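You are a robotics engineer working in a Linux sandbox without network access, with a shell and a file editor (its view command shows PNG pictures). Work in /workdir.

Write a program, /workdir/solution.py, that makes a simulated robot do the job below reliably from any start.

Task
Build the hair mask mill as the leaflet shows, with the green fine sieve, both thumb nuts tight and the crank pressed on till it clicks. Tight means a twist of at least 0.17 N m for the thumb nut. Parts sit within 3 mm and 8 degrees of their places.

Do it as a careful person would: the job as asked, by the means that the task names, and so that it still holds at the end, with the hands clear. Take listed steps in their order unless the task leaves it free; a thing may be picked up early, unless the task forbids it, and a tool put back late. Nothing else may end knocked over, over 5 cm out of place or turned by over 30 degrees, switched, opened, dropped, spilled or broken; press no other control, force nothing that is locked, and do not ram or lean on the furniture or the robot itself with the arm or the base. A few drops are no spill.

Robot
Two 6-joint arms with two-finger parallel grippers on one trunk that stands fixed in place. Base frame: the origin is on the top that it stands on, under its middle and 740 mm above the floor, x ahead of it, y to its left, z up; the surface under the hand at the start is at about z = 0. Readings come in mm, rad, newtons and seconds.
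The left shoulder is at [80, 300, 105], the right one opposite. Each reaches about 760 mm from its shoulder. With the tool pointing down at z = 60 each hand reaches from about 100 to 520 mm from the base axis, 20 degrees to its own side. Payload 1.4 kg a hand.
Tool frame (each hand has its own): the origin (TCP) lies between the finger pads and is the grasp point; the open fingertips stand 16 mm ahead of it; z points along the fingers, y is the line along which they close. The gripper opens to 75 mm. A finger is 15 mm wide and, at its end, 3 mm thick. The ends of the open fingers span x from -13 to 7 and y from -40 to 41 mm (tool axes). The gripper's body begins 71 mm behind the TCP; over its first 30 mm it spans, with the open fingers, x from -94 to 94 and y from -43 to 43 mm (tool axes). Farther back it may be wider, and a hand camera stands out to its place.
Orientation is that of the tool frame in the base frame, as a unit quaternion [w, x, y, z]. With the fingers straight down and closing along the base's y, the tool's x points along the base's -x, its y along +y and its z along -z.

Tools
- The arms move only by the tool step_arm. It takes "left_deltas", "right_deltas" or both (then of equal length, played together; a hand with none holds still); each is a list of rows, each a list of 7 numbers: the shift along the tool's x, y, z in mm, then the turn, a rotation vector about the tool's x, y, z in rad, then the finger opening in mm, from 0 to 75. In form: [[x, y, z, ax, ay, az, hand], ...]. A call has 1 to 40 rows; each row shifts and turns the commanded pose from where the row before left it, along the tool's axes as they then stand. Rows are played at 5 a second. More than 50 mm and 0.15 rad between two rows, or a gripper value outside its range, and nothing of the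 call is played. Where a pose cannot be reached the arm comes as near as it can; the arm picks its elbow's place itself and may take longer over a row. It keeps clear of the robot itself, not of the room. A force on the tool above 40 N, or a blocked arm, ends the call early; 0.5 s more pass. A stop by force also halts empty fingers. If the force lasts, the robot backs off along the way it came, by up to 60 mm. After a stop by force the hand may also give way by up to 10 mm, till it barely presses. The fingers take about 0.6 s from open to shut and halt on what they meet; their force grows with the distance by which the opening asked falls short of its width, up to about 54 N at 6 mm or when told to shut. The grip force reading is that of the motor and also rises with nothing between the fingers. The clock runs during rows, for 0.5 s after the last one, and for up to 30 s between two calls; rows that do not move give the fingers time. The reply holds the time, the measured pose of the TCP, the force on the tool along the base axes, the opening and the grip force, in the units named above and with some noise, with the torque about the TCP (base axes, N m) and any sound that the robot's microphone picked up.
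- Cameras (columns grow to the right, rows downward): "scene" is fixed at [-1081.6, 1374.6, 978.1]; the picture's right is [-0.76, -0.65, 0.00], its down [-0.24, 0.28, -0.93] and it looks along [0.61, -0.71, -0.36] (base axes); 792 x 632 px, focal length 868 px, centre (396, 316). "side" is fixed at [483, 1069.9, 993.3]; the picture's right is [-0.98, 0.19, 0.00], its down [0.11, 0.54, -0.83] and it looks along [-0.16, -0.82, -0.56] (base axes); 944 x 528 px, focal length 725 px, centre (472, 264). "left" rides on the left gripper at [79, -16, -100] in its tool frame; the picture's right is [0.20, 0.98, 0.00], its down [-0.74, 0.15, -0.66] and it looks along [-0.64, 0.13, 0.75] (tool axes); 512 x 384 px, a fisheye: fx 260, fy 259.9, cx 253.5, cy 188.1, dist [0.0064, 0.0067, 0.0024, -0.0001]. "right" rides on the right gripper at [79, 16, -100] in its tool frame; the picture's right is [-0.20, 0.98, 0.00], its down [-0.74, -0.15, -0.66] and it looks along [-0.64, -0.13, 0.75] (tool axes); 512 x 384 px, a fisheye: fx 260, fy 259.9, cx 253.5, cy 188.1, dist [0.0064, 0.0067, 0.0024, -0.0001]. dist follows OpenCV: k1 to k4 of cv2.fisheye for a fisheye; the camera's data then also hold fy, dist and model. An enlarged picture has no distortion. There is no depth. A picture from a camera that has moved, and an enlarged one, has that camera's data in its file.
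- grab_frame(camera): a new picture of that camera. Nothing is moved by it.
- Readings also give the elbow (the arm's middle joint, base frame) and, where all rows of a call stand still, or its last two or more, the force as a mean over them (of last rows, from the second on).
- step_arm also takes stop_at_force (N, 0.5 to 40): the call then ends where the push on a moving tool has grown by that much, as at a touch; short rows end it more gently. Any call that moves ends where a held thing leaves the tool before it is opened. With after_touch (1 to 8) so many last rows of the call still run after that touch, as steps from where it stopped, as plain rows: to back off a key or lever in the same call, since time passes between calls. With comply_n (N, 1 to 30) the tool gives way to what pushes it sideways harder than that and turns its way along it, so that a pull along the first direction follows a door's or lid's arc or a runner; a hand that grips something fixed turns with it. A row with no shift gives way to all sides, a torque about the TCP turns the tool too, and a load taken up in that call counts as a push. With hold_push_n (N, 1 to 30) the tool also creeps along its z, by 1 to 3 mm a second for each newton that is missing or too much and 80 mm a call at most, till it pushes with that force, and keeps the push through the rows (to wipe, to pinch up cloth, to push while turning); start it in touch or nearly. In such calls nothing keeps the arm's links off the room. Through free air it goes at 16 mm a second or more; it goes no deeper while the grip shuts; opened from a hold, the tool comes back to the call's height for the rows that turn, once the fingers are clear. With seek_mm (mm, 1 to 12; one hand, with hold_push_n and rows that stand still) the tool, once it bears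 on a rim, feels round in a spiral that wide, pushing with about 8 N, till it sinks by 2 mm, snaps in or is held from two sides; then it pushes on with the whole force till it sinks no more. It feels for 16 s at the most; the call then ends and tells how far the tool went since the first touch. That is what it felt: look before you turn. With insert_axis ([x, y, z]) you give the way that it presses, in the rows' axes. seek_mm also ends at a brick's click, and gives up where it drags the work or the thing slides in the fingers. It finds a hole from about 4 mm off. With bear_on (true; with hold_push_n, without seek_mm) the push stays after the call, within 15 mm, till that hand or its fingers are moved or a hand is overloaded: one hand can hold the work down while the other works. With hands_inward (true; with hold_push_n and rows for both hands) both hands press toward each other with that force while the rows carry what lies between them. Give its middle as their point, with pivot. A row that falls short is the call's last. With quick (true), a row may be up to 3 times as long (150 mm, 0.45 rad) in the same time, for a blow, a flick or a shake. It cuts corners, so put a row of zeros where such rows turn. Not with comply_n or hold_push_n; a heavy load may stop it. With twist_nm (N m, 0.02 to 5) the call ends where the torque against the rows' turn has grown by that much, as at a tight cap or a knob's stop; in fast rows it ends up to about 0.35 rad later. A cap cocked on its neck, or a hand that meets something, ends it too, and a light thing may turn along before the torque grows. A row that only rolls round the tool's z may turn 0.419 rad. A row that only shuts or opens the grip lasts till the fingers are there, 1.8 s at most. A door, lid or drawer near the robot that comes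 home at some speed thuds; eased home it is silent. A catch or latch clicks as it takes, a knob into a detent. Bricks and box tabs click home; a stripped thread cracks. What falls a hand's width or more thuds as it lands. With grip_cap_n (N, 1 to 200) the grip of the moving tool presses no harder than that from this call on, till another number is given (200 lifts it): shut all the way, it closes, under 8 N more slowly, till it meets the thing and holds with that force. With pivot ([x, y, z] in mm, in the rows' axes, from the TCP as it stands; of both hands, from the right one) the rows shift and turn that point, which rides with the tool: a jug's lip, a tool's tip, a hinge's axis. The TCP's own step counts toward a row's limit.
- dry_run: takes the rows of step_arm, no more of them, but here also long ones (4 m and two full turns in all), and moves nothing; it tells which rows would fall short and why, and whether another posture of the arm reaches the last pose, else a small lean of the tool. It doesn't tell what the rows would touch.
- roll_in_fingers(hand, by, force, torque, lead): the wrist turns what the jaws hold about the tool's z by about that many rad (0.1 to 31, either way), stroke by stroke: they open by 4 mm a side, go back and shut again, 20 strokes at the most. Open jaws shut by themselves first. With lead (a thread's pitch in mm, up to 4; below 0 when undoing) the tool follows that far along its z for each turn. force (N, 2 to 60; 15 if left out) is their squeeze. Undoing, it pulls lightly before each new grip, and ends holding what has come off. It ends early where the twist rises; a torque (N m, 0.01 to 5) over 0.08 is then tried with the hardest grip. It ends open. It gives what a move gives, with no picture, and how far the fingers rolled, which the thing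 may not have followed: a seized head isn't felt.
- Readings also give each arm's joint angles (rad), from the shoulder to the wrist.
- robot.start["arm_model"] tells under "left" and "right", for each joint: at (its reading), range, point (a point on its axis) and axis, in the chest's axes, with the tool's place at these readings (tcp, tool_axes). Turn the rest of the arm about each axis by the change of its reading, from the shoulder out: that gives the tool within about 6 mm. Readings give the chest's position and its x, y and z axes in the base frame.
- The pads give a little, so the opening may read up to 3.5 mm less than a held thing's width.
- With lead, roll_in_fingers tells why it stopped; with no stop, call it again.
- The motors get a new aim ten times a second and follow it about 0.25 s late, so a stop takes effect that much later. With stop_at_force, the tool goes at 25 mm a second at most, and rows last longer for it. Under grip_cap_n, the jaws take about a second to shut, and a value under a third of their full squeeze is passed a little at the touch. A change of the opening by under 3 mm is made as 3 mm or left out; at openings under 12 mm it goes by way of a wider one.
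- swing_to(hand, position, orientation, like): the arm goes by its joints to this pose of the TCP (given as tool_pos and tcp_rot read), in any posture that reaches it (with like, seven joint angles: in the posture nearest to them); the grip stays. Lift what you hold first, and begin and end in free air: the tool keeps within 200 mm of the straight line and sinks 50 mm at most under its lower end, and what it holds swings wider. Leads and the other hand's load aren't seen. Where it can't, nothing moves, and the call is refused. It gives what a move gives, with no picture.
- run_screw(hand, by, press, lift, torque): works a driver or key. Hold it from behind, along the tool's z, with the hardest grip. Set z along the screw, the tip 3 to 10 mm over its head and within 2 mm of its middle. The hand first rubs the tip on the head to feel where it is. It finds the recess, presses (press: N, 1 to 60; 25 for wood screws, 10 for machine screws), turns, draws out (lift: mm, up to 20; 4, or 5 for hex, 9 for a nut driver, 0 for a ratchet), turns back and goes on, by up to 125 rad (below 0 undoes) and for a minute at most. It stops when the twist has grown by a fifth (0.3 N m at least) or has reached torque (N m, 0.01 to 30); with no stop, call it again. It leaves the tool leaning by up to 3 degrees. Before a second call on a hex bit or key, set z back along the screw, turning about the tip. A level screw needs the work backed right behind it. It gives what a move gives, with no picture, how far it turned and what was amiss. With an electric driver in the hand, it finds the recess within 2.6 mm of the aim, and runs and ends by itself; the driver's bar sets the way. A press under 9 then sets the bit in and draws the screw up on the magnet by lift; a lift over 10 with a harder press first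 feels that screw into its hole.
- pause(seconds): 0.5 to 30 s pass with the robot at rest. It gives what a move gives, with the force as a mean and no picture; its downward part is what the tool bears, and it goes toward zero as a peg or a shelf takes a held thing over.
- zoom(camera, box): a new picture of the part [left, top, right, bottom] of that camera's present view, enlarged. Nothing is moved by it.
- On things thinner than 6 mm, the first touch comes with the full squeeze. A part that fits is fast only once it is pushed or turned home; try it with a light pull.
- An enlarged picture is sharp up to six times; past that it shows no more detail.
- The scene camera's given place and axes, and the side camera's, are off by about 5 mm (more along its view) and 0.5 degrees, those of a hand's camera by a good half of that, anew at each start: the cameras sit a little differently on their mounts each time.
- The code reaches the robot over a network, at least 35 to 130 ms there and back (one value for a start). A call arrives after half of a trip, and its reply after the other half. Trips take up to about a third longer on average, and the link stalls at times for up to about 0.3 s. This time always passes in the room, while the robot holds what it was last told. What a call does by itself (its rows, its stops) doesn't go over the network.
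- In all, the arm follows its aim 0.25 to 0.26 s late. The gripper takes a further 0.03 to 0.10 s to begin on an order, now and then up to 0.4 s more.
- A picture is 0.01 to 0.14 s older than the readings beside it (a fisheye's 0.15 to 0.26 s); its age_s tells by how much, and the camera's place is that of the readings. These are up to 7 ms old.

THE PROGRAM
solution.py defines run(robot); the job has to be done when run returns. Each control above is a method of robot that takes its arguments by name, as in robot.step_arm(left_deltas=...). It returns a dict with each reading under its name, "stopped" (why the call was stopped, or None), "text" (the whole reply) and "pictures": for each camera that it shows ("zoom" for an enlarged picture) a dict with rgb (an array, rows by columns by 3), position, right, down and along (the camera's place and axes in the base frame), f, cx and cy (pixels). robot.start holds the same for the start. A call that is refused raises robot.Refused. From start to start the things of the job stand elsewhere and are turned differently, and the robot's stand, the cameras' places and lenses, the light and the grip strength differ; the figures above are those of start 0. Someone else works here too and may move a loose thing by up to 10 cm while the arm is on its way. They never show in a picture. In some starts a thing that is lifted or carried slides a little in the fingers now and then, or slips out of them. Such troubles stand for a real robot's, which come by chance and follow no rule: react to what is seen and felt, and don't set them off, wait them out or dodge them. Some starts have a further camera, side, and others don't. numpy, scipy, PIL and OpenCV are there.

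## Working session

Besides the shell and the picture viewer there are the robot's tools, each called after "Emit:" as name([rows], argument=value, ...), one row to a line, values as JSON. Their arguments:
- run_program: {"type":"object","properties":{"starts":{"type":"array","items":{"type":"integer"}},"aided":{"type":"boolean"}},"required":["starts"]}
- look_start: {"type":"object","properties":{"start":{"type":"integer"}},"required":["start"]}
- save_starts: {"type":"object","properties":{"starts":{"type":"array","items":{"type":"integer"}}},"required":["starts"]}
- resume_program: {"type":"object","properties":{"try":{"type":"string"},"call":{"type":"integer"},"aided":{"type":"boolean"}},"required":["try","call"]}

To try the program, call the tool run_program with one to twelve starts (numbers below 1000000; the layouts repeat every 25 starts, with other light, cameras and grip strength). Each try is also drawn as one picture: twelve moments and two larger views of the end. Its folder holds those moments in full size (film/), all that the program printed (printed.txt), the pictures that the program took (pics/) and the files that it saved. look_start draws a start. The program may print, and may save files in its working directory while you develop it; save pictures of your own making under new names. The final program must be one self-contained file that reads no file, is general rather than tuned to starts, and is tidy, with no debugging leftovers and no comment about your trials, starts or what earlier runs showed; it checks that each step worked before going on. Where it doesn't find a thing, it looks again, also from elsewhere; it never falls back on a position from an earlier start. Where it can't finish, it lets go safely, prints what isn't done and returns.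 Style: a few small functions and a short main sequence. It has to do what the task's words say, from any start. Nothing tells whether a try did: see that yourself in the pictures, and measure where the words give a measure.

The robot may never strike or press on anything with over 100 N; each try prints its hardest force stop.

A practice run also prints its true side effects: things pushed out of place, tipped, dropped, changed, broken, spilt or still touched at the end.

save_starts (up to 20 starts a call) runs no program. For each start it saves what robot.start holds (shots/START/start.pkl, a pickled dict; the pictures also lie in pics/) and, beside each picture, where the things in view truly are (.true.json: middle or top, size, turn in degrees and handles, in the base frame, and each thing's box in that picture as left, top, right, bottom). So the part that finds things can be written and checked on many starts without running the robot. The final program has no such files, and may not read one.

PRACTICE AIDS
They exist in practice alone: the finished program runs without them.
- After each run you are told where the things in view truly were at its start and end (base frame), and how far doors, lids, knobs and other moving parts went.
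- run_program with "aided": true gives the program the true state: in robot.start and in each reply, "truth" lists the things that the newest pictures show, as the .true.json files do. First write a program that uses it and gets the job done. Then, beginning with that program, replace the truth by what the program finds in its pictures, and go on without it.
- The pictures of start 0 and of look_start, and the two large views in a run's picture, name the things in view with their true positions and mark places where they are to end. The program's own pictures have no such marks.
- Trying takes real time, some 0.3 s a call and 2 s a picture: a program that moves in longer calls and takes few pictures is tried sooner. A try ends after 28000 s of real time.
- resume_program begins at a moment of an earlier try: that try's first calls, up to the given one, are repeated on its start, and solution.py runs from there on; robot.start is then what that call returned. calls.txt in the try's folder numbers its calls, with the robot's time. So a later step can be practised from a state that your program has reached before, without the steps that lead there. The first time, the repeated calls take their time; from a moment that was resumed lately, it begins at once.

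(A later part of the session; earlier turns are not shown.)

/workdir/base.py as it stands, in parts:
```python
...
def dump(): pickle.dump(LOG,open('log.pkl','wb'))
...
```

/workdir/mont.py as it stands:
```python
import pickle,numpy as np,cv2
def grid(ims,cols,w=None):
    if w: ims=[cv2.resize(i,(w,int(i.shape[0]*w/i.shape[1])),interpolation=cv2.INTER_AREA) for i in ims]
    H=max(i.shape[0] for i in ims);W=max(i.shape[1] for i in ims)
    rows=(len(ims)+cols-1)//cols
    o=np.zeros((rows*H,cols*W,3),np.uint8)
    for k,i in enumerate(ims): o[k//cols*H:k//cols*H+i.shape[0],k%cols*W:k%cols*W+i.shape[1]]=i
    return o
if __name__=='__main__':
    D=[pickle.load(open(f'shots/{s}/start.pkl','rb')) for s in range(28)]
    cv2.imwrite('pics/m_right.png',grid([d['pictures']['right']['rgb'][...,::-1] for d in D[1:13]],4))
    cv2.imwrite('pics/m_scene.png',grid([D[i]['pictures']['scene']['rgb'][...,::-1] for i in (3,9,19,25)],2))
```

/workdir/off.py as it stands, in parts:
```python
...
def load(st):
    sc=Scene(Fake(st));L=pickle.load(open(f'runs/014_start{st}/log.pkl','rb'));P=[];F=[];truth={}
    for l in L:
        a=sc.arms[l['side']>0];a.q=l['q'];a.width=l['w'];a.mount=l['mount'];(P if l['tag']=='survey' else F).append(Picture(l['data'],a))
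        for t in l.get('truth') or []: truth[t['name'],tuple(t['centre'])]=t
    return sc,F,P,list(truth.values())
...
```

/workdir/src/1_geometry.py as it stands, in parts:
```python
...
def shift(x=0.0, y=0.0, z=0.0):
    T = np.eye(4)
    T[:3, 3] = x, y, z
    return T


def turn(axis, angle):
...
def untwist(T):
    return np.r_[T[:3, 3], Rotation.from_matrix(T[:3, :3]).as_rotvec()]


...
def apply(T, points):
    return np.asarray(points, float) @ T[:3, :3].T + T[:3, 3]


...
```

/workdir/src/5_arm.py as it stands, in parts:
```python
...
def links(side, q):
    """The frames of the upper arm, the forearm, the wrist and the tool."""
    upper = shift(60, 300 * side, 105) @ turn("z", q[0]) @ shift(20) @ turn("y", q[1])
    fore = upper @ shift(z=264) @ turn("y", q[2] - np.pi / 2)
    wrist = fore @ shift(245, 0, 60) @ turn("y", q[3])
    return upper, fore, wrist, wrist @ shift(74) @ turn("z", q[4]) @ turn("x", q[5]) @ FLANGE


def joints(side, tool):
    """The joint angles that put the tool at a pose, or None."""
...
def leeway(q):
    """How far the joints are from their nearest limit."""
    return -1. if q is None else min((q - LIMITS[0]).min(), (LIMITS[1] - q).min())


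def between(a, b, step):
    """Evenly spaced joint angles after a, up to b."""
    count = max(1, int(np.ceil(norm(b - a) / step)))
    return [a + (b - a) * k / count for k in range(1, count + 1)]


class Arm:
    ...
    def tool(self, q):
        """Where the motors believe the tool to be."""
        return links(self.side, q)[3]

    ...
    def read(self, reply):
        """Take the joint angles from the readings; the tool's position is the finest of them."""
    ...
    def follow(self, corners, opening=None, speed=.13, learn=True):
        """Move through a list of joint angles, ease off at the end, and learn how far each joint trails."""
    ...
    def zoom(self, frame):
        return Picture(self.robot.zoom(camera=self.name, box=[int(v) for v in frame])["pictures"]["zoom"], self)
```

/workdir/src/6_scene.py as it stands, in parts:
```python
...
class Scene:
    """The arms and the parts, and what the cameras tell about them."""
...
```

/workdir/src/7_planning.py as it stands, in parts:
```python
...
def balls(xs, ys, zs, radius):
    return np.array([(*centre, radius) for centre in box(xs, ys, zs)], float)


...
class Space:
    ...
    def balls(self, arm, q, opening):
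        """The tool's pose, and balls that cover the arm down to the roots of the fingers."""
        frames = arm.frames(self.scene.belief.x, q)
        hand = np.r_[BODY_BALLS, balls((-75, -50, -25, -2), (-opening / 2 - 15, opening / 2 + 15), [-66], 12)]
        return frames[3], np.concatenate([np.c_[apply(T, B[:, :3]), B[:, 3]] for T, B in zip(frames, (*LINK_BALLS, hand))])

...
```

```bash
cd /workdir; tail -n +11 runs/015_start22/log.txt | cut -c1-190 | head -220
```

```text
  23 follow left [ 0.05 -0.24  1.72  1.37 -0.66 -0.82] err [-0.1  0.4  0.2  0.1  0.5 -0.3] F [-3.9, -2.3, -4.4]
  25 follow left [-0.82  0.1   1.07  1.3  -0.45 -1.46] err [-0.3 -0.   0.1 -0.3  0.   0. ] F [-4.1, 4.8, -8.2]
  27 follow left [-0.71 -0.02  1.78  0.41 -0.46 -1.89] err [ 0.1  0.4 -0.   0.3 -0.2  0.4] F [4.9, -4.8, 2.9]
  29 follow left [ 0.14 -0.06  1.73  1.24 -0.58 -1.93] err [-0.  -0.3 -0.1 -0.   0.4 -0.1] F [0.4, -0.7, -3.9]
  31 follow left [-0.42 -0.36  1.98  1.38 -0.56 -1.92] err [ 0.2 -0.4  0.4  0.  -0.4  0.7] F [4.6, 0.8, 3.3]
  33 follow left [-0.16 -0.81  2.09  1.08  0.49 -1.7 ] err [ 0.4 -0.5  0.  -0.  -0.5 -0. ] F [0.1, -1.2, 2.5]
  36 follow left [-0.38 -0.18  1.92  1.39  0.81  1.7 ] err [-0.1  0.3  0.1  0.3 -0.5 -0.5] F [-2.8, 4.0, -2.8]
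  38 follow left [ 0.   -0.6   1.95  1.3   0.    0.  ] err [-0.  -0.4  0.2 -0.2 -0.  -0. ] F [1.3, -2.0, 3.1]
  38 find stand True [232. -97.   0.]  2.8s
  38 find cup True [ 220. -435.   -0.] true [215.0, -436.0, 29.0] y176.0 t0 0.7s
  38 find hopper True [ 296. -294.   -0.] true [291.0, -298.0, 23.0] y-15.0 t0 1.7s
  38 find fine sieve True [  59. -478.    0.] true [55.0, -477.0, 13.0] y107.0 t0 1.6s
  38 find paddle True [  82. -173.    0.] true [80.0, -174.0, 36.0] y162.0 t0 1.4s
  38 find bridge bar True [339.  72.  -0.] true [338.0, 66.0, 5.0] y147.0 t0 1.0s
  38 find thumb nut True [328. -55.  -0.] true [327.0, -61.0, 7.0] y177.0 t0 1.5s
  38 find thumb nut True [217.  46.  -0.] true [216.0, 41.0, 7.0] y-21.0 t0 1.4s
  38 find spacer ring True [ 389. -405.   -0.] true [382.0, -408.0, 5.0] y-160.0 t0 1.0s
  38 find crank True [90. 25. 10.] true [105.0, 43.0, 10.0] y103.0 t90 2.3s
  38 MOUNT cup t=94 cpu=18
  38  plan cup right z[ 0.13 -0.11 -0.98] y[0.64 0.76 0.  ] at [ 220. -436.   -0.] c0.1 -> right z[ 0.04  0.17 -0.98] y[-0.97  0.25  0.  ] at [233. -97.  15.] c0.1 0.5s
  38  PICK cup true [215.0, -436.0, 29.0] y176.0 t0
  38   route 3 0.3s
  39   follow right [-0.7  -0.22  2.16  1.06 -0.04  0.01] err [-0.3 -0.1  0.1 -0.3 -0.2  0.6] F [0.7, 0.5, 3.3]
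  41   obs cup True [np.float64(0.65), np.float64(0.66)] move [ 0.9 -0.2 -2.2] [ 0.3  0.4 -2.1] 0.3s
  42   follow right [-0.69 -0.22  2.23  0.98 -0.05  0.02] err [-0.  -0.   0.1 -0.  -0.   0.1] F [-0.7, -2.5, 3.4]
  44   obs cup True [np.float64(0.63), np.float64(0.64)] move [ 1.4 -0.3 -0.3] [-0.1  0.   0.9] 0.3s
  45   follow right [-0.69 -0.22  2.26  0.95 -0.05  0.02] err [ 0.1  0.2 -0.2  0.1 -0.  -0.1] F [-1.0, -1.3, 2.9]
  45   settle 0.65 -> 0.65 in 0
  47   grip 0 -> 56.8 16.8
  48   follow right [-0.68 -0.23  2.18  1.04 -0.05  0.02] err [ 0.   0.1  0.4 -0.3 -0.   0.1] F [0.5, -0.2, -4.8]
  50   obs cup True [np.float64(0.59), np.float64(0.61)] move [0.  0.3 0.2] [-0.   0.6 -0. ] 0.3s
  50  FIT_ON cup true [215.0, -436.0, 47.0] y176.0 t0
  50   route 3 0.6s
  51   follow right [ 0.88  0.03  1.47  1.51  0.05 -0.43] err [ 0.2  0.1 -0.6  0.1  0.2 -0.2] F [-1.4, -2.8, -3.9]
  53   obs cup True [np.float64(0.56), np.float64(0.56)] move [0.1 0.  0.1] [ 0. -0.  0.] 0.3s
  53   obs stand True [np.float64(0.64), np.float64(0.65)] move [-0.7  0.2 -1.1] [0.1 0.  0.1] 1.1s
  54   follow right [ 0.88 -0.    1.96  1.06  0.05 -0.42] err [ 0.1 -0.2  0.2 -0.4  0.2 -0.1] F [0.2, 1.0, 2.5]
  56   obs cup True [np.float64(0.61), np.float64(0.62)] move [-0. -0. -0.] [ 0. -0.  0.] 0.4s
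  56   obs stand True [np.float64(0.62), np.float64(0.62)] move [-2.1 -0.9 -0.4] [ 0.1 -0.2 -0.2] 1.3s
  57   follow right [ 0.88 -0.01  1.98  1.03  0.04 -0.43] err [ 0.   0.4 -0.1  0.2 -0.2  0.1] F [1.6, 4.9, 1.6]
  62   settle 1.74 -> 0.40 in 5
  64   obs cup True [np.float64(0.6), np.float64(0.6)] move [ 0.  0. -0.] [ 0. -0.  0.] 0.4s
  64   obs stand True [np.float64(0.62), np.float64(0.61)] move [-1.  -0.3 -0.3] [ 0.  -0.  -0.2] 1.4s
  66   settle 1.29 -> 0.28 in 2
  68   obs cup True [np.float64(0.61), np.float64(0.63)] move [-0. -0. -0.] [ 0. -0.  0.] 0.4s
  68   obs stand True [np.float64(0.61), np.float64(0.62)] move [-0.5 -0.2 -0.1] [ 0.  -0.  -0.1] 1.5s
  68   rel cup [-1.5 -0.2  9.5  0.1  0.9  0. ] true [231.0, -101.0, 53.0] y-67.0 t0
  69   follow right [ 0.87  0.03  1.98  1.04  0.05 -0.45] err [ 0.1 -0.3 -0.1  0.  -0.1  0. ] F [-2.6, -1.2, 1.9]
  71   obs cup True [np.float64(0.6), np.float64(0.64)] move [-0.  -0.  -0.1] [ 0.  -0.1 -0. ] 0.4s
  71   obs stand True [np.float64(0.59), np.float64(0.59)] move [-0.3 -0.2 -0.1] [ 0. -0. -0.] 1.5s
  71   rel cup [ 1.5 -0.6  0.6 -0.2 -1.3  0. ] true [230.0, -103.0, 44.0] y-67.0 t2
  71  LOWER_HOME cup true [230.0, -103.0, 44.0] y-67.0 t2
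  71   rel cup [ 1.5 -0.6  0.6 -0.2 -1.3  0. ] true [230.0, -103.0, 44.0] y-67.0 t2
  73   grip 75 -> 74.8 0.0
  74   follow right [ 0.87  0.01  1.88  1.15  0.05 -0.45] err [-0.   0.3  0.3 -0.2  0.  -0. ] F [-1.0, -0.5, -4.1]
  76   obs stand True [np.float64(0.62), np.float64(0.62)] move [-0.5  0.2 -0.7] [ 0.1  0.  -0.1] 1.4s
  76   obs cup True [np.float64(0.67), np.float64(0.67)] move [ 0.4 -0.8 -0.5] [-0.   0.4  0.7] 0.4s
  76   rel cup [ 0.7 -0.4 -0.2 -0.   0.4 -0. ] true [230.0, -103.0, 43.0] y-67.0 t0
  76 MOUNT hopper t=160 cpu=32
  76  plan hopper right z[ 0.17 -0.04 -0.98] y[ 0.26  0.97 -0.  ] at [ 296. -295.   -0.] c0.1 -> right z[-0.    0.18 -0.98] y[-1.   -0.01 -0.  ] at [233. -98.  74.] c0.8 0.1s
  76  PICK hopper true [291.0, -298.0, 23.0] y-15.0 t0
  76   route 3 0.5s
  77   follow right [ 0.1  -0.36  2.29  1.07 -0.1   0.36] err [-0.1 -0.1  0.  -0.  -0.2  0. ] F [0.6, 1.1, 3.2]
  79   obs hopper True [np.float64(0.54), np.float64(0.54)] move [-0.3  0.3  0.2] [ 0.2 -0.   0.1] 0.5s
  80   follow right [ 0.1  -0.34  2.36  0.99 -0.1   0.36] err [ 0.2  0.3 -0.2  0.1  0.2 -0.1] F [-0.2, -0.8, 2.8]
  82   obs hopper True [np.float64(0.54), np.float64(0.54)] move [ 2.  -0.1 -0.2] [-0.1  0.1  0.4] 0.5s
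  83   follow right [ 0.1  -0.34  2.38  0.96 -0.1   0.36] err [-0.2  0.   0.2 -0.1 -0.1  0. ] F [0.8, -1.5, 2.8]
  83   settle 1.01 -> 1.01 in 0
  85   grip 0 -> 21.6 33.2
  86   follow right [ 0.1  -0.35  2.31  1.05 -0.1   0.36] err [-0.  -0.6  0.5 -0.1 -0.   0. ] F [-0.1, 0.9, -4.6]
  88   obs hopper True [np.float64(0.52), np.float64(0.53)] move [0.2 0.3 0. ] [0.1 0.  0.2] 0.5s
  88  FIT_ON hopper true [289.0, -298.0, 42.0] y-15.0 t0
  88   route 3 0.6s
  89   follow right [ 0.71 -0.17  1.69  1.51  0.11 -0.85] err [ 0.9 -0.  -0.8  0.7  0.1  0.2] F [-3.5, 0.1, -1.4]
  91   obs hopper True [np.float64(0.48), np.float64(0.49)] move [-0. -0. -0.] [ 0.1 -0.  -0. ] 0.5s
  91   obs stand True [np.float64(0.65), np.float64(0.66)] move [-0.5 -0.  -0.7] [ 0. -0.  0.] 1.3s
  92   follow right [ 0.71 -0.17  1.82  1.4   0.11 -0.85] err [ 0.2 -0.2  0.3 -0.2 -0.1  0.1] F [3.0, 3.9, 3.2]
  94   obs hopper True [np.float64(0.52), np.float64(0.52)] move [-0.  -0.  -0.1] [0. 0. 0.] 0.6s
  94   obs stand True [np.float64(0.6), np.float64(0.61)] move [-1.1 -0.2 -0.5] [ 0.1 -0.  -0.1] 1.3s
  94   obs cup True [np.float64(0.71)] move [ 0.  -0.  -0.2] [-0.  -0.  -0.4] 0.1s
 108   settle 1.33 -> 0.45 in 14
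 110   obs hopper True [np.float64(0.52), np.float64(0.51)] move [-0. -0. -0.] [ 0. -0.  0.] 0.6s
 110   obs stand True [np.float64(0.61), np.float64(0.61)] move [-0.3  0.1 -0.2] [ 0.  0. -0.] 1.3s
 110   obs cup True [np.float64(0.72)] move [ 0.   0.  -0.1] [-0.  -0.  -0.1] 0.1s
 110   rel hopper [ 0.3 -0.3 31.9 -0.1 -0.2  0. ] true [231.0, -103.0, 130.0] y90.0 t0
 111   follow right [ 0.71 -0.12  1.83  1.4   0.1  -0.85] err [ 0.  -0.2 -0.1  0.1 -0.1  0.1] F [-3.1, 0.0, -1.0]
 113   obs hopper True [np.float64(0.52), np.float64(0.53)] move [ 0.  0. -0.] [ 0. -0.  0.] 0.6s
 113   obs stand True [np.float64(0.56), np.float64(0.56)] move [-0.3  0.  -0.2] [ 0.  0. -0.] 1.2s
 113   rel hopper [ 0.7 -0.5 21.1 -2.1 -2.  -0. ] true [231.0, -102.0, 119.0] y90.0 t3
 113  LOWER_HOME hopper true [231.0, -102.0, 119.0] y90.0 t3
 113   rel hopper [ 0.7 -0.5 21.1 -2.1 -2.  -0. ] true [231.0, -102.0, 119.0] y90.0 t3
 114   follow right [ 0.71 -0.13  1.92  1.31  0.1  -0.85] err [-0.  -0.2 -0.4  0.5 -0.   0. ] F [2.8, 3.6, 4.7]
 116   grip 40 -> 39.6 0.0
 117   follow right [ 0.71 -0.13  1.81  1.42  0.1  -0.85] err [-0.  -0.2  0.2 -0.3  0.  -0. ] F [-4.3, -2.6, -4.6]
 119   obs stand True [np.float64(0.54), np.float64(0.54)] move [-0.4 -0.5 -0.7] [-0.  -0.1 -0.2] 1.3s
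 119   obs hopper True [np.float64(0.57), np.float64(0.56)] move [-0.5  0.1  0.2] [-0.1 -0.  -0. ] 0.6s
 119   rel hopper [-0.1  0.5 -0.  -0.  -0.  -0. ] true [231.0, -102.0, 97.0] y90.0 t0
 119 MOUNT fine sieve t=220 cpu=45
 119  plan fine sieve right z[-0.38 -0.32 -0.87] y[ 0.64 -0.77  0.  ] at [  59. -479.    0.] c0.7 -> right z[ 0.43  0.26 -0.87] y[-0.51  0.86  0.  ] at [234. -99.  77.] c0.6 0.5s
 119  PICK fine sieve true [55.0, -477.0, 13.0] y107.0 t0
 119   route 3 0.8s
 121   follow right [-1.31 -0.54  2.5   0.97 -0.52  1.09] err [-0.5  0.4 -0.2  0.2  0.3  0.1] F [-0.3, -0.2, 2.1]
 123   obs fine sieve True [np.float64(0.71)] move [-1.  -0.6 -3.6] [ 0.1 -0.1 -3.6] 0.1s
 124   follow right [-1.28 -0.53  2.57  0.89 -0.53  1.11] err [-0.1  0.4 -0.3  0.3  0.3  0.1] F [0.0, -1.9, 4.0]
 126   obs fine sieve True [np.float64(0.71)] move [-0.1 -0.4 -0.2] [-0.  -0.   0.2] 0.1s
 127   follow right [-1.28 -0.52  2.59  0.86 -0.53  1.11] err [-0.1 -0.1  0.3 -0.   0.2 -0. ] F [-1.9, 1.0, 2.0]
 129   settle 2.44 -> 0.94 in 2
 131   grip 0 -> 6.6 43.0
 132   follow right [-1.29 -0.55  2.53  0.95 -0.52  1.11] err [ 0.1 -0.1 -0.1  0.1 -0.1  0. ] F [0.0, -0.3, -4.6]
 134   obs fine sieve True [np.float64(0.68), np.float64(0.68)] move [0.  0.1 0.5] [-0.3 -0.  -0. ] 0.3s
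 134  FIT_ON fine sieve true [55.0, -478.0, 33.0] y107.0 t0
 134   route 3 0.7s
 136   follow right [ 0.92 -0.33  1.96  1.04 -0.22  0.36] err [ 0.1 -0.1 -0.5  0.1  0.2 -0.5] F [-0.8, -4.0, -3.1]
 138   obs fine sieve True [np.float64(0.73)] move [0.  0.  0.1] [ 0.1  0.  -0. ] 0.1s
 138   obs stand True [np.float64(0.69), np.float64(0.7)] move [ 1.4 -0.3  0.1] [ 0.1 -0.1  0.4] 1.2s
 139   follow right [ 0.93 -0.34  2.14  0.87 -0.22  0.36] err [-0.3 -0.1 -0.1 -0.2 -0.3 -0.3] F [2.3, 2.7, 4.3]
 141   obs fine sieve True [np.float64(0.68), np.float64(0.68)] move [-0. -0. -0.] [ 0.1 -0.  -0. ] 0.4s
 141   obs stand True [np.float64(0.63), np.float64(0.63)] move [0.5 0.2 0.8] [ 0.   0.1 -0. ] 1.3s
 141   obs cup True [np.float64(0.72)] move [ 0.1  0.  -0. ] [ 0.  -0.  -0.2] 0.1s
 141   obs hopper True [np.float64(0.44)] move [-0.  -0.2 -0. ] [0.2 0.  0. ] 0.1s
 145   settle 2.30 -> 0.43 in 4
 147   obs fine sieve True [np.float64(0.63), np.float64(0.64)] move [-0. -0. -0.] [ 0.1 -0.   0. ] 0.4s
 147   obs stand True [np.float64(0.61), np.float64(0.61)] move [-0.6 -0.1  0.1] [ 0.  -0.1 -0. ] 1.2s
 147   obs cup True [np.float64(0.74)] move [ 0.1  0.  -0. ] [ 0.  -0.  -0.2] 0.1s
 147   obs hopper True [np.float64(0.44)] move [ 0. -0.  0.] [ 0.1 -0.   0. ] 0.1s
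 150   settle 0.77 -> 0.36 in 3
 152   obs fine sieve True [np.float64(0.62), np.float64(0.63)] move [-0.  -0.  -0.1] [ 0.1 -0.   0. ] 0.4s
 152   obs stand True [np.float64(0.62), np.float64(0.63)] move [-0.1  0.1  0.1] [ 0.  0. -0.] 1.3s
 152   obs cup True [np.float64(0.75)] move [ 0.   0.1 -0.1] [ 0. -0.  0.] 0.0s
 152   obs hopper True [np.float64(0.44)] move [ 0.  -0.   0.1] [0. 0. 0.] 0.1s
 152   rel fine sieve [ 0.2  0.5 17.3 -0.3 -0.2  0. ] true [232.0, -102.0, 107.0] y-81.0 t1
 153   follow right [ 0.92 -0.28  2.14  0.87 -0.21  0.34] err [ 0.  -0.1 -0.1  0.1  0.  -0.1] F [-0.8, -1.9, 0.2]
 155   obs fine sieve True [np.float64(0.38), np.float64(0.5)] move [ 0.3  1.  -0. ] [-2.9  0.9 -0. ] 0.4s
 155   obs stand True [np.float64(0.61), np.float64(0.61)] move [-0.1  0.   0. ] [ 0. -0. -0.] 1.2s
 155   rel fine sieve [ 0.1 -0.   7.2 -5.8  0.3 -0. ] true [232.0, -102.0, 96.0] y-80.0 t3
 155  LOWER_HOME fine sieve true [232.0, -102.0, 96.0] y-80.0 t3
 155   rel fine sieve [ 0.1 -0.   7.2 -5.8  0.3 -0. ] true [232.0, -102.0, 96.0] y-80.0 t3
 156   follow right [ 0.92 -0.28  2.17  0.84 -0.21  0.33] err [-0.1 -0.1 -0.6  0.3 -0.   0. ] F [-0.8, 0.8, 5.4]
 158   grip 25.6 -> 25.7 0.1
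 159   follow right [ 0.92 -0.29  2.06  0.95 -0.21  0.33] err [ 0.1 -0.   0.4 -0.4  0.  -0. ] F [0.4, -0.3, -4.7]
 161   obs stand True [np.float64(0.61), np.float64(0.61)] move [ 0.2  0.1 -0.1] [0.  0.  0.1] 1.4s
 161   obs fine sieve True [np.float64(0.55), np.float64(0.56)] move [0.7 0.8 0.6] [ 0.5 -0.3 -0. ] 0.4s
 161   rel fine sieve [-0.1  1.1  0.4  0.5 -0.3  0. ] true [232.0, -101.0, 90.0] y-80.0 t0
 161 MOUNT paddle t=284 cpu=59
 161  plan paddle right z[ 0.15  0.09 -0.98] y[-0.53  0.85  0.  ] at [  82. -174.    0.] c0.1 -> right z[ 0.17  0.05 -0.98] y[-0.27  0.96  0.  ] at [233. -98.  80.] c0.6 0.8s
 161  PICK paddle true [80.0, -174.0, 36.0] y162.0 t0
 161   route 3 0.4s
 162   follow right [ 1.32 -0.58  2.29  1.31 -0.15  0.76] err [ 0.2  0.3 -0.1  0.1  0.   0. ] F [-1.1, 0.6, 1.9]
 164   obs paddle False [np.float64(0.32), np.float64(0.36)] move [0. 0. 0.] [0. 0. 0.] 0.3s
 164    obs paddle True [np.float64(0.48)] move [-0.1  0.3 -0. ] [0.1 0.  2.8] 0.1s
 164    obs paddle False [np.float64(0.24)] move [0. 0. 0.] [0. 0. 0.] 0.0s
 164   find paddle True [  80. -176.    0.] true [80.0, -174.0, 36.0] y162.0 t0 0.3s
 165     !! step_arm ["right hand out of reach, approached as far as the arm can: row 4 (row 4: the arm would meet the robot's body; short by 3.0 mm and 0.0 rad)", "right joints allow a turn
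 166    TROUBLE in send the right arm was stopped: out of reach
 166 END the right arm was stopped: out of reach
 166 calls 166 pics 70 t 294 wall 567 cpu 61
```

```bash
cd /workdir && ls runs/015_start22/ov | tr '\n' ' '; cat > ov.py <<'EOF'
import sys,cv2,glob,numpy as np
from mont import grid
run=glob.glob('runs/'+sys.argv[1]+'*')[0];fs=sorted(glob.glob(run+'/ov/*.jpg'));ims=[]
z=sys.argv[2]=='z'
for n in sys.argv[3:]:
    f=min(fs,key=lambda f:abs(int(f[-8:-4])-int(n)));im=cv2.imread(f);im=im[:,-512:].copy() if z else im
    cv2.putText(im,f[-8:-4],(5,20),0,.6,(255,0,0),2);ims.append(im)
cv2.imwrite('pics/a.png',grid(ims,3 if z else 1 if len(ims)<3 else 2))
EOF
python3 ov.py 015_start22 z 68 110 113 152 155 164; grep -n "!!" runs/015_start22/log.txt
```

```text
0041.jpg 0044.jpg 0050.jpg 0053.jpg 0056.jpg 0064.jpg 0068.jpg 0071.jpg 0076.jpg 0079.jpg 0082.jpg 0088.jpg 0091.jpg 0094.jpg 0110.jpg 0113.jpg 0119.jpg 0123.jpg 0126.jpg 0134.jpg 0138.jpg 0141.jpg 0147.jpg 0152.jpg 0155.jpg 0161.jpg 0164.jpg 163: 165     !! step_arm ["right hand out of reach, approached as far as the arm can: row 4 (row 4: the arm would meet the robot's body; short by 3.0 mm and 0.0 rad)", "right joints allow a turn about the tool's z of: [0.0, -0.698]"]
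```

View /workdir/pics/a.png

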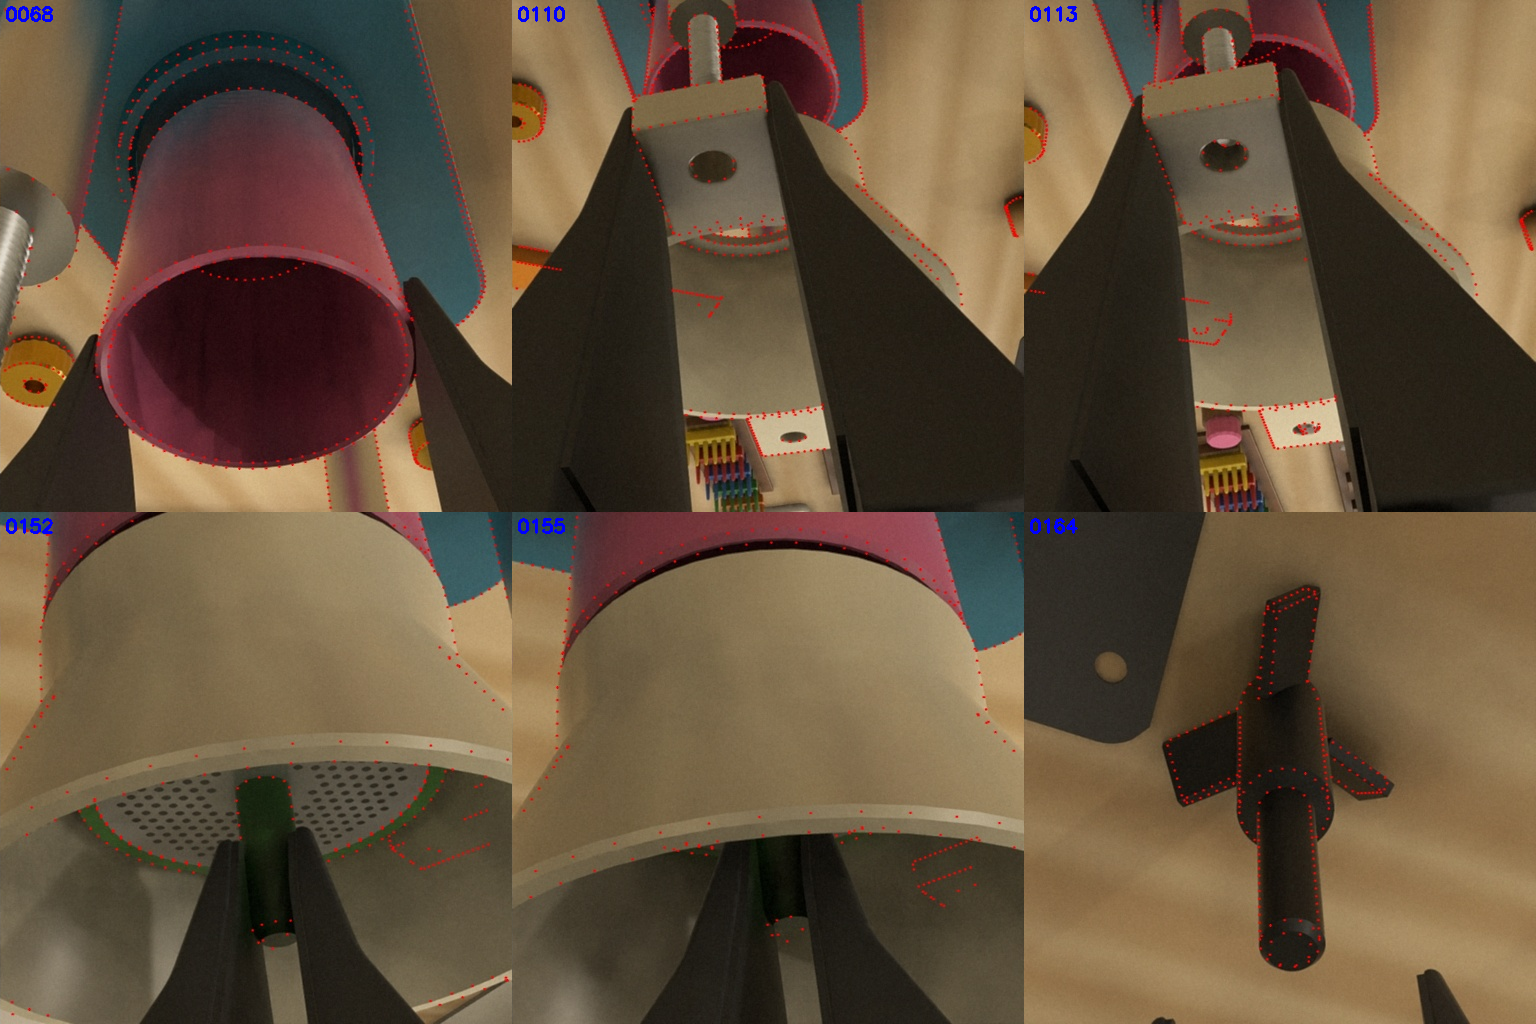

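```bash
cd /workdir && cat > solution.py <<'EOF'
import sys;sys.path.insert(0,'/workdir')
import rig,time,pickle
import numpy as np
m=rig.m
def run(robot):
    sc=m.Scene(robot);a=sc.arms[0];b=sc.arms[1]
    def T(tag,f):
        t=time.time();r=f();print(tag,f'{time.time()-t:.2f}',r.get('t') if r else '',list(r.get('pictures',{})) if r else '');return r
    z=[0,0,0,0,0,0,75]
    for n in (1,1,10,30): T(f'rows{n}',lambda:robot.step_arm(right_deltas=[z]*n))
    T('pause',lambda:robot.pause(seconds=10))
    for k in range(2): T('grab',lambda:robot.grab_frame(camera='right'))
    for k in range(2): T('zoom',lambda:robot.zoom(camera='right',box=[150,110,300,260]))
    for x in sc.arms: T('follow',lambda:x.follow([x.q-.35*m.SHOULDER,m.PARKED]))
    rng=np.random.default_rng(int(robot.start['right_tool_pos'][0]*10));out=[];t=time.time()
    while len(out)<260:
        if rng.random()<.65: r,az=rng.uniform(70,220),rng.uniform(-2,2);p=[60+r*np.cos(az),-300+r*np.sin(az)]
        else: p=[rng.uniform(0,170),rng.uniform(-170,100)]
        G=m.shift(*p,rng.uniform(10,90))@m.turn('z',rng.uniform(-np.pi,np.pi))@m.turn('y',np.pi-rng.uniform(-.3,.6))
        q=m.joints(-1,G)
        if m.leeway(q)<.03: continue
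        path=[a.aim,np.r_[q[0],m.PARKED[1:4],q[4:]]];path=[a.aim]+m.between(*path,.25)+m.between(path[1],q,.08)
        if len(path)>40: continue
        rows=[[*m.untwist(m.inv(a.tool(u))@a.tool(v)).tolist(),40] for u,v in zip(path,path[1:])]
        try: r=robot.dry_run(right_deltas=rows);out.append((path,r['text']))
        except robot.Refused as e: out.append((path,'REFUSED '+str(e)))
    print('dry',time.time()-t);pickle.dump(out,open('dry.pkl','wb'))
EOF
```

```text
(no output)
```

Emit:
run_program(starts=[22,9])

```text
start 22: the program ran to its end; ended at 43 s after 273 calls; force stops 0; side effects: none; picture: runs/016_start22/film.png
truly, at the start (base frame, mm): catch cup middle [215.0, -436.0, 29.0], turned 176.0 degrees; mill hopper middle [291.0, -298.0, 23.0], turned -15.0 degrees; fine sieve middle [55.0, -477.0, 13.0], turned 107.0 degrees; mill paddle middle [80.0, -174.0, 36.0], turned 162.0 degrees; bridge bar middle [338.0, 66.0, 5.0], turned 147.0 degrees; spacer ring middle [382.0, -408.0, 5.0], turned -160.0 degrees; thumb nut middle [327.0, -61.0, 7.0], turned 177.0 degrees; thumb nut middle [216.0, 41.0, 7.0], turned -21.0 degrees; crank middle [105.0, 43.0, 10.0], turned 103.0 degrees; red comb row middle [311.0, 297.0, 21.0], turned -90.0 degrees; yellow comb row middle [311.0, 261.0, 21.0], turned -90.0 degrees; blue comb row middle [311.0, 333.0, 21.0], turned -90.0 degrees; leaflet middle [533.0, -222.0, 133.0], turned -90.0 degrees; leaflet middle [533.0, 368.0, 133.0], turned -90.0 degrees; green comb row middle [311.0, 369.0, 21.0], turned -90.0 degrees; thumb screw middle [296.0, 198.0, 16.0], turned -90.0 degrees
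truly, at the end (base frame, mm): catch cup middle [215.0, -436.0, 29.0], turned 176.0 degrees; mill hopper middle [291.0, -298.0, 23.0], turned -15.0 degrees; fine sieve middle [55.0, -477.0, 13.0], turned 107.0 degrees; mill paddle middle [80.0, -174.0, 36.0], turned 162.0 degrees; bridge bar middle [338.0, 66.0, 5.0], turned 147.0 degrees; spacer ring middle [382.0, -408.0, 5.0], turned -160.0 degrees; thumb nut middle [327.0, -61.0, 7.0], turned 177.0 degrees; thumb nut middle [216.0, 41.0, 7.0], turned -21.0 degrees; crank middle [105.0, 43.0, 10.0], turned 103.0 degrees; brush back middle [191.0, 312.0, 16.0], turned -90.0 degrees; red comb row middle [311.0, 297.0, 21.0], turned -90.0 degrees; blue comb row middle [311.0, 333.0, 21.0], turned -90.0 degrees; yellow comb row middle [311.0, 261.0, 21.0], turned -90.0 degrees; coarse sieve middle [166.0, -252.0, 13.0], turned -90.0 degrees; green comb row middle [311.0, 369.0, 21.0], turned -90.0 degrees; thumb screw middle [296.0, 198.0, 16.0], turned -90.0 degrees
rows1 0.87 2.3 []
rows1 0.89 3.1 []
rows10 2.76 5.6 []
rows30 6.32 12.2 []
pause 10.57 22.7 []
grab 1.51 None ['right']
grab 0.97 None ['right']
zoom 0.91 None ['zoom']
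zoom 0.81 None ['zoom']
follow 3.99  
follow 4.02  
dry 70.8972065448761

start 9: the program ran to its end; ended at 52 s after 273 calls; force stops 0; side effects: none; picture: runs/016_start9/film.png
truly, at the start (base frame, mm): catch cup middle [119.0, 0.0, 29.0], turned 74.0 degrees; mill hopper middle [251.0, -305.0, 23.0], turned -11.0 degrees; fine sieve middle [228.0, 107.0, 13.0], turned -73.0 degrees; mill paddle middle [409.0, -427.0, 36.0], turned 124.0 degrees; bridge bar middle [364.0, -27.0, 5.0], turned -101.0 degrees; spacer ring middle [312.0, -172.0, 5.0], turned -144.0 degrees; thumb nut middle [67.0, -142.0, 7.0], turned -130.0 degrees; thumb nut middle [193.0, 180.0, 7.0], turned -153.0 degrees; crank middle [304.0, 162.0, 10.0], turned 98.0 degrees; yellow comb row middle [311.0, 311.0, 21.0], turned -90.0 degrees; red comb row middle [311.0, 347.0, 21.0], turned -90.0 degrees; thumb screw middle [296.0, 248.0, 16.0], turned -90.0 degrees; blue comb row middle [311.0, 383.0, 21.0], turned -90.0 degrees; green comb row middle [311.0, 419.0, 21.0], turned -90.0 degrees; leaflet middle [534.0, 418.0, 133.0], turned -90.0 degrees; leaflet middle [505.0, -139.0, 133.0], turned -90.0 degrees
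truly, at the end (base frame, mm): catch cup middle [119.0, 0.0, 29.0], turned 74.0 degrees; mill hopper middle [251.0, -305.0, 23.0], turned -11.0 degrees; fine sieve middle [228.0, 107.0, 13.0], turned -73.0 degrees; mill paddle middle [409.0, -427.0, 36.0], turned 124.0 degrees; bridge bar middle [364.0, -27.0, 5.0], turned -101.0 degrees; spacer ring middle [312.0, -172.0, 5.0], turned -144.0 degrees; thumb nut middle [67.0, -142.0, 7.0], turned -130.0 degrees; thumb nut middle [193.0, 180.0, 7.0], turned -153.0 degrees; crank middle [304.0, 162.0, 10.0], turned 98.0 degrees; thumb screw middle [296.0, 248.0, 16.0], turned -90.0 degrees; brush back middle [191.0, 362.0, 16.0], turned -90.0 degrees; yellow comb row middle [311.0, 311.0, 21.0], turned -90.0 degrees; red comb row middle [311.0, 347.0, 21.0], turned -90.0 degrees; blue comb row middle [311.0, 383.0, 21.0], turned -90.0 degrees; green comb row middle [311.0, 419.0, 21.0], turned -90.0 degrees; coarse sieve middle [166.0, -202.0, 13.0], turned -90.0 degrees
rows1 0.92 2.4 []
rows1 0.92 3.2 []
rows10 2.76 5.8 []
rows30 6.88 12.4 []
pause 10.89 22.9 []
grab 1.27 None ['right']
grab 1.06 None ['right']
zoom 1.06 None ['zoom']
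zoom 0.95 None ['zoom']
follow 4.60  
follow 4.36  
dry 76.75750541687012
```

```bash
cd /workdir && cat > d1.py <<'EOF'
from rig import *
import re,collections
D=pickle.load(open('runs/016_start22/dry.pkl','rb'))+pickle.load(open('runs/016_start9/dry.pkl','rb'))
print(collections.Counter(re.sub(r'[-\d.]+','#',t)[:150] for p,t in D).most_common(8))
print([t for p,t in D if 'body' in t][:3])
EOF
python3 d1.py
```

```text
[('every row is in reach', 275), ("right hand would fall short: row # (row #: the arm would meet the robot's body; short by # mm and # rad; no clear posture reaches the last pose from h", 59), ("right hand would fall short: row #, #, # (row #: the arm would meet the robot's body; short by # mm and # rad; no clear posture reaches the last pose ", 52), ("right hand would fall short: row #, # (row #: the arm would meet the robot's body; short by # mm and # rad; no clear posture reaches the last pose fro", 46), ("right hand would fall short: row #, #, #, # (row #: the arm would meet the robot's body; short by # mm and # rad; no clear posture reaches the last po", 22), ("right hand would fall short: row #, #, #, #, # (row #: the arm would meet the robot's body; short by # mm and # rad; no clear posture reaches the last", 17), ("right hand would fall short: row #, #, #, #, #, # (row #: the arm would meet the robot's body; short by # mm and # rad; no clear posture reaches the l", 15), ("right hand would fall short: row #, #, #, #, #, #, # (row #: the arm would meet the robot's body; short by # mm and # rad; no clear posture reaches th", 9)]
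["right hand would fall short: row 14, 15, 16 (row 14: the arm would meet the robot's body; short by 8.0 mm and 0.017 rad; no clear posture reaches the last pose from here; it does with the tool turned by [0.175, 0.192, -0.035] rad about the base axes)", "right hand would fall short: row 19, 20 (row 19: the arm would meet the robot's body; short by 13.0 mm and 0.017 rad; no clear posture reaches the last pose from here)", "right hand would fall short: row 14, 15, 16, 17, 18 (row 14: the arm would meet the robot's body; short by 5.0 mm and 0.0 rad; no clear posture reaches the last pose from here; it does with the tool turned by [0.209, 0.471, 0.087] rad about the base axes)"]
```

```bash
cd /workdir && cat > d2.py <<'EOF'
from rig import *
import re
from scipy.optimize import minimize
D=pickle.load(open('runs/016_start22/dry.pkl','rb'))+pickle.load(open('runs/016_start9/dry.pkl','rb'))
Q=[];Y=[]
for p,t in D:
    if t.startswith('every'): Q+=[p[-1],p[-3]];Y+=[0,0]
    elif 'body' in t:
        k=int(re.search(r'row (\d+)',t).group(1));Q+=[p[k],p[k-1]];Y+=[1,0]
Q=np.array(Q);Y=np.array(Y);print(len(Y),Y.sum())
def Bs(q):
    fr=m.links(-1,q);hand=np.r_[m.BODY_BALLS,m.balls((-75,-50,-25,-2),(-35,35),[-66],12),m.balls([0],(-22,22),(-30,8),8)]
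    return np.concatenate([np.c_[m.apply(T,B[:,:3]),B[:,3]] for T,B in zip(fr[1:],(*m.LINK_BALLS[1:],hand))]),fr
def seg(P,a,b):
    a,b=np.array(a,float),np.array(b,float);t=np.clip((P-a)@(b-a)/((b-a)@(b-a)),0,1);return m.norm(P-a-t[:,None]*(b-a),axis=1)
F=[]
for q in Q:
    B,fr=Bs(q);H=B[5:]
    F.append([(seg(H[:,:3],[60,-300,0],[60,-300,105])-H[:,3]).min(),(seg(H[:,:3],fr[0][:3,3],m.apply(fr[0],[0,0,264]))-H[:,3]).min(),(seg(B[:,:3],[0,0,0],[0,0,90])-B[:,3]).min(),(seg(B[:,:3],[0,0,70],[-150,0,540])-B[:,3]).min()])
F=np.array(F)
def sc(r): return (F-r).min(1)
r=minimize(lambda r:np.log1p(np.exp(sc(r)*(2*Y-1)/4)).sum(),[50,40,40,30],method='Nelder-Mead').x;s=sc(r);print(r)
print('blocked pct',np.percentile(s[Y==1],[5,25,50,75,90,95,99,100]));print('free pct',np.percentile(s[Y==0],[0,1,5,10,25,50]))
for i in np.argsort(-s*Y)[:12]: print(Q[i],F[i].round(0),m.links(-1,Q[i])[3][:3,3].round(0))
EOF
python3 d2.py
```

```text
1040 245
[53.08 46.54 41.12 23.74]
blocked pct [-29.15 -13.71   1.75  10.13  15.74  22.09  35.54  42.69]
free pct [-40.16 -31.51 -13.32  -5.18  10.25  30.24]
[-1.47 -0.24  2.49  1.06 -0.38  2.01] [107.  89. 403. 331.] [  52. -463.   11.]
[-1.25 -0.36  2.58  0.93 -0.13 -1.59] [107.  87. 381. 301.] [  50. -472.   20.]
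[ 1.7  -0.38  2.48  1.11  0.44 -1.73] [106.  87.  98.  61.] [   9. -151.   35.]
[ 1.76 -0.5   2.43  1.18  0.29 -1.47] [100.  81. 119.  71.] [  27. -157.   61.]
[ 1.62 -0.36  2.53  0.98  0.01  1.1 ] [98. 79. 93. 69.] [  12. -160.   24.]
[ 1.5  -0.54  2.45  1.21 -0.18  1.85] [ 96.  77. 108.  83.] [  60. -148.   60.]
[-1.86 -0.66  2.45  1.26  0.48 -1.75] [ 91.  73. 326. 244.] [  57. -446.   78.]
[-1.9  -0.6   2.45  1.17  0.27 -1.3 ] [ 92.  72. 338. 255.] [  18. -436.   68.]
[ 0.93 -0.52  2.45  1.17  0.13  1.  ] [ 90.  72. 159. 142.] [  88. -165.   69.]
[ 1.35 -0.47  2.5   1.19  0.27 -1.85] [ 89.  70. 126. 124.] [  87. -163.   40.]
[-1.44 -0.53  2.48  1.09  0.07 -0.87] [ 90.  70. 347. 257.] [  56. -435.   54.]
[ 1.88 -0.52  2.45  1.14 -0.11 -0.8 ] [ 89.  70. 105.  65.] [  70. -165.   68.]
```

```bash
cd /workdir && cat > d3.py <<'EOF'
exec(open('d2.py').read().split('F=[]')[0])
T=np.array([m.links(-1,q)[3] for q in Q])
near=m.norm(T[:,:2,3]-[60,-300],axis=1)<m.norm(T[:,:2,3],axis=1)
def sc(r,T,a,top):
    P=np.array([[r[1],0,z,1] for z in np.linspace(r[2],r[3],6)])
    X=(T@P.T).transpose(0,2,1)[:,:,:3]
    return np.array([seg(X[:,k],a,np.r_[a[:2],0]+[top*r[5],0,r[4]]) for k in range(6)]).min(0)-r[0]
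for sel,a,top in ((near,np.array([60,-300,0.]),0),(~near,np.array([0,0,0.]),1)):
    best=None
    for k in range(8):
        x0=np.array([130,0,-60,-150,110,-10])+np.random.randn(6)*[10,20,30,30,30,10]
        o=minimize(lambda r:np.logaddexp(0,sc(r,T[sel],a,top)*(2*Y[sel]-1)/3).sum(),x0,method='Powell')
        if best is None or o.fun<best.fun: best=o
    r=best.x;s=sc(r,T[sel],a,top);y=Y[sel];print(r,best.fun,sel.sum(),y.sum())
    print('blocked pct',np.percentile(s[y==1],[5,25,50,75,90,95,99,100]));print('free pct',np.percentile(s[y==0],[0,1,5,10,25,50]))
EOF
python3 d3.py
```

```text
1040 245
[ 160.58  -17.47  -91.83 -131.55   70.37  -19.44] 431.2364468047 629 156
blocked pct [-32.78 -16.34  -6.92   4.31  14.06  22.85  30.58  33.36]
free pct [-33.15 -24.84  -9.05  -0.67  11.45  30.36]
[ 123.11  -21.61  -87.85 -293.81  341.98 -108.35] 317.3182532921138 411 89
blocked pct [-30.23 -10.85  -4.11   6.93  23.25  32.83  69.03  91.97]
free pct [-32.49 -22.55  -4.26   0.21  13.35  38.42]
```

```bash
cd /workdir && cat > d4.py <<'EOF'
exec(open('d2.py').read().split('F=[]')[0])
T=np.array([m.links(-1,q)[3] for q in Q]);W=np.array([m.links(-1,q)[2]@[74,0,0,1] for q in Q])
from mont import grid
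ims=[]
def plot(u,v,t):
    im=np.full((480,480,3),255,np.uint8);f=lambda a:(a-a.min())/np.ptp(a)*440+20
    for a,b,y in zip(f(u),f(v),Y): cv2.circle(im,(int(a),480-int(b)),2,(0,0,255) if y else (0,160,0),-1)
    cv2.putText(im,f'{t} x{u.min():.1f}..{u.max():.1f} y{v.min():.1f}..{v.max():.1f}',(5,12),0,.45,0,1);ims.append(im)
plot(T[:,1,3],T[:,0,3],'tcp y,x');plot(Q[:,1],Q[:,2],'q2 q3');plot(m.norm(T[:,:2,3]-[60,-300],axis=1),T[:,2,3],'tcp r z');plot(Q[:,2],Q[:,3],'q3 q4');plot(m.norm(W[:,:2]-[60,-300],axis=1),W[:,2],'wrist r z');plot(Q[:,5],Q[:,2],'q6 q3')
cv2.imwrite('pics/a.png',grid(ims,3))
EOF
python3 d4.py
```

```text
1040 245
```

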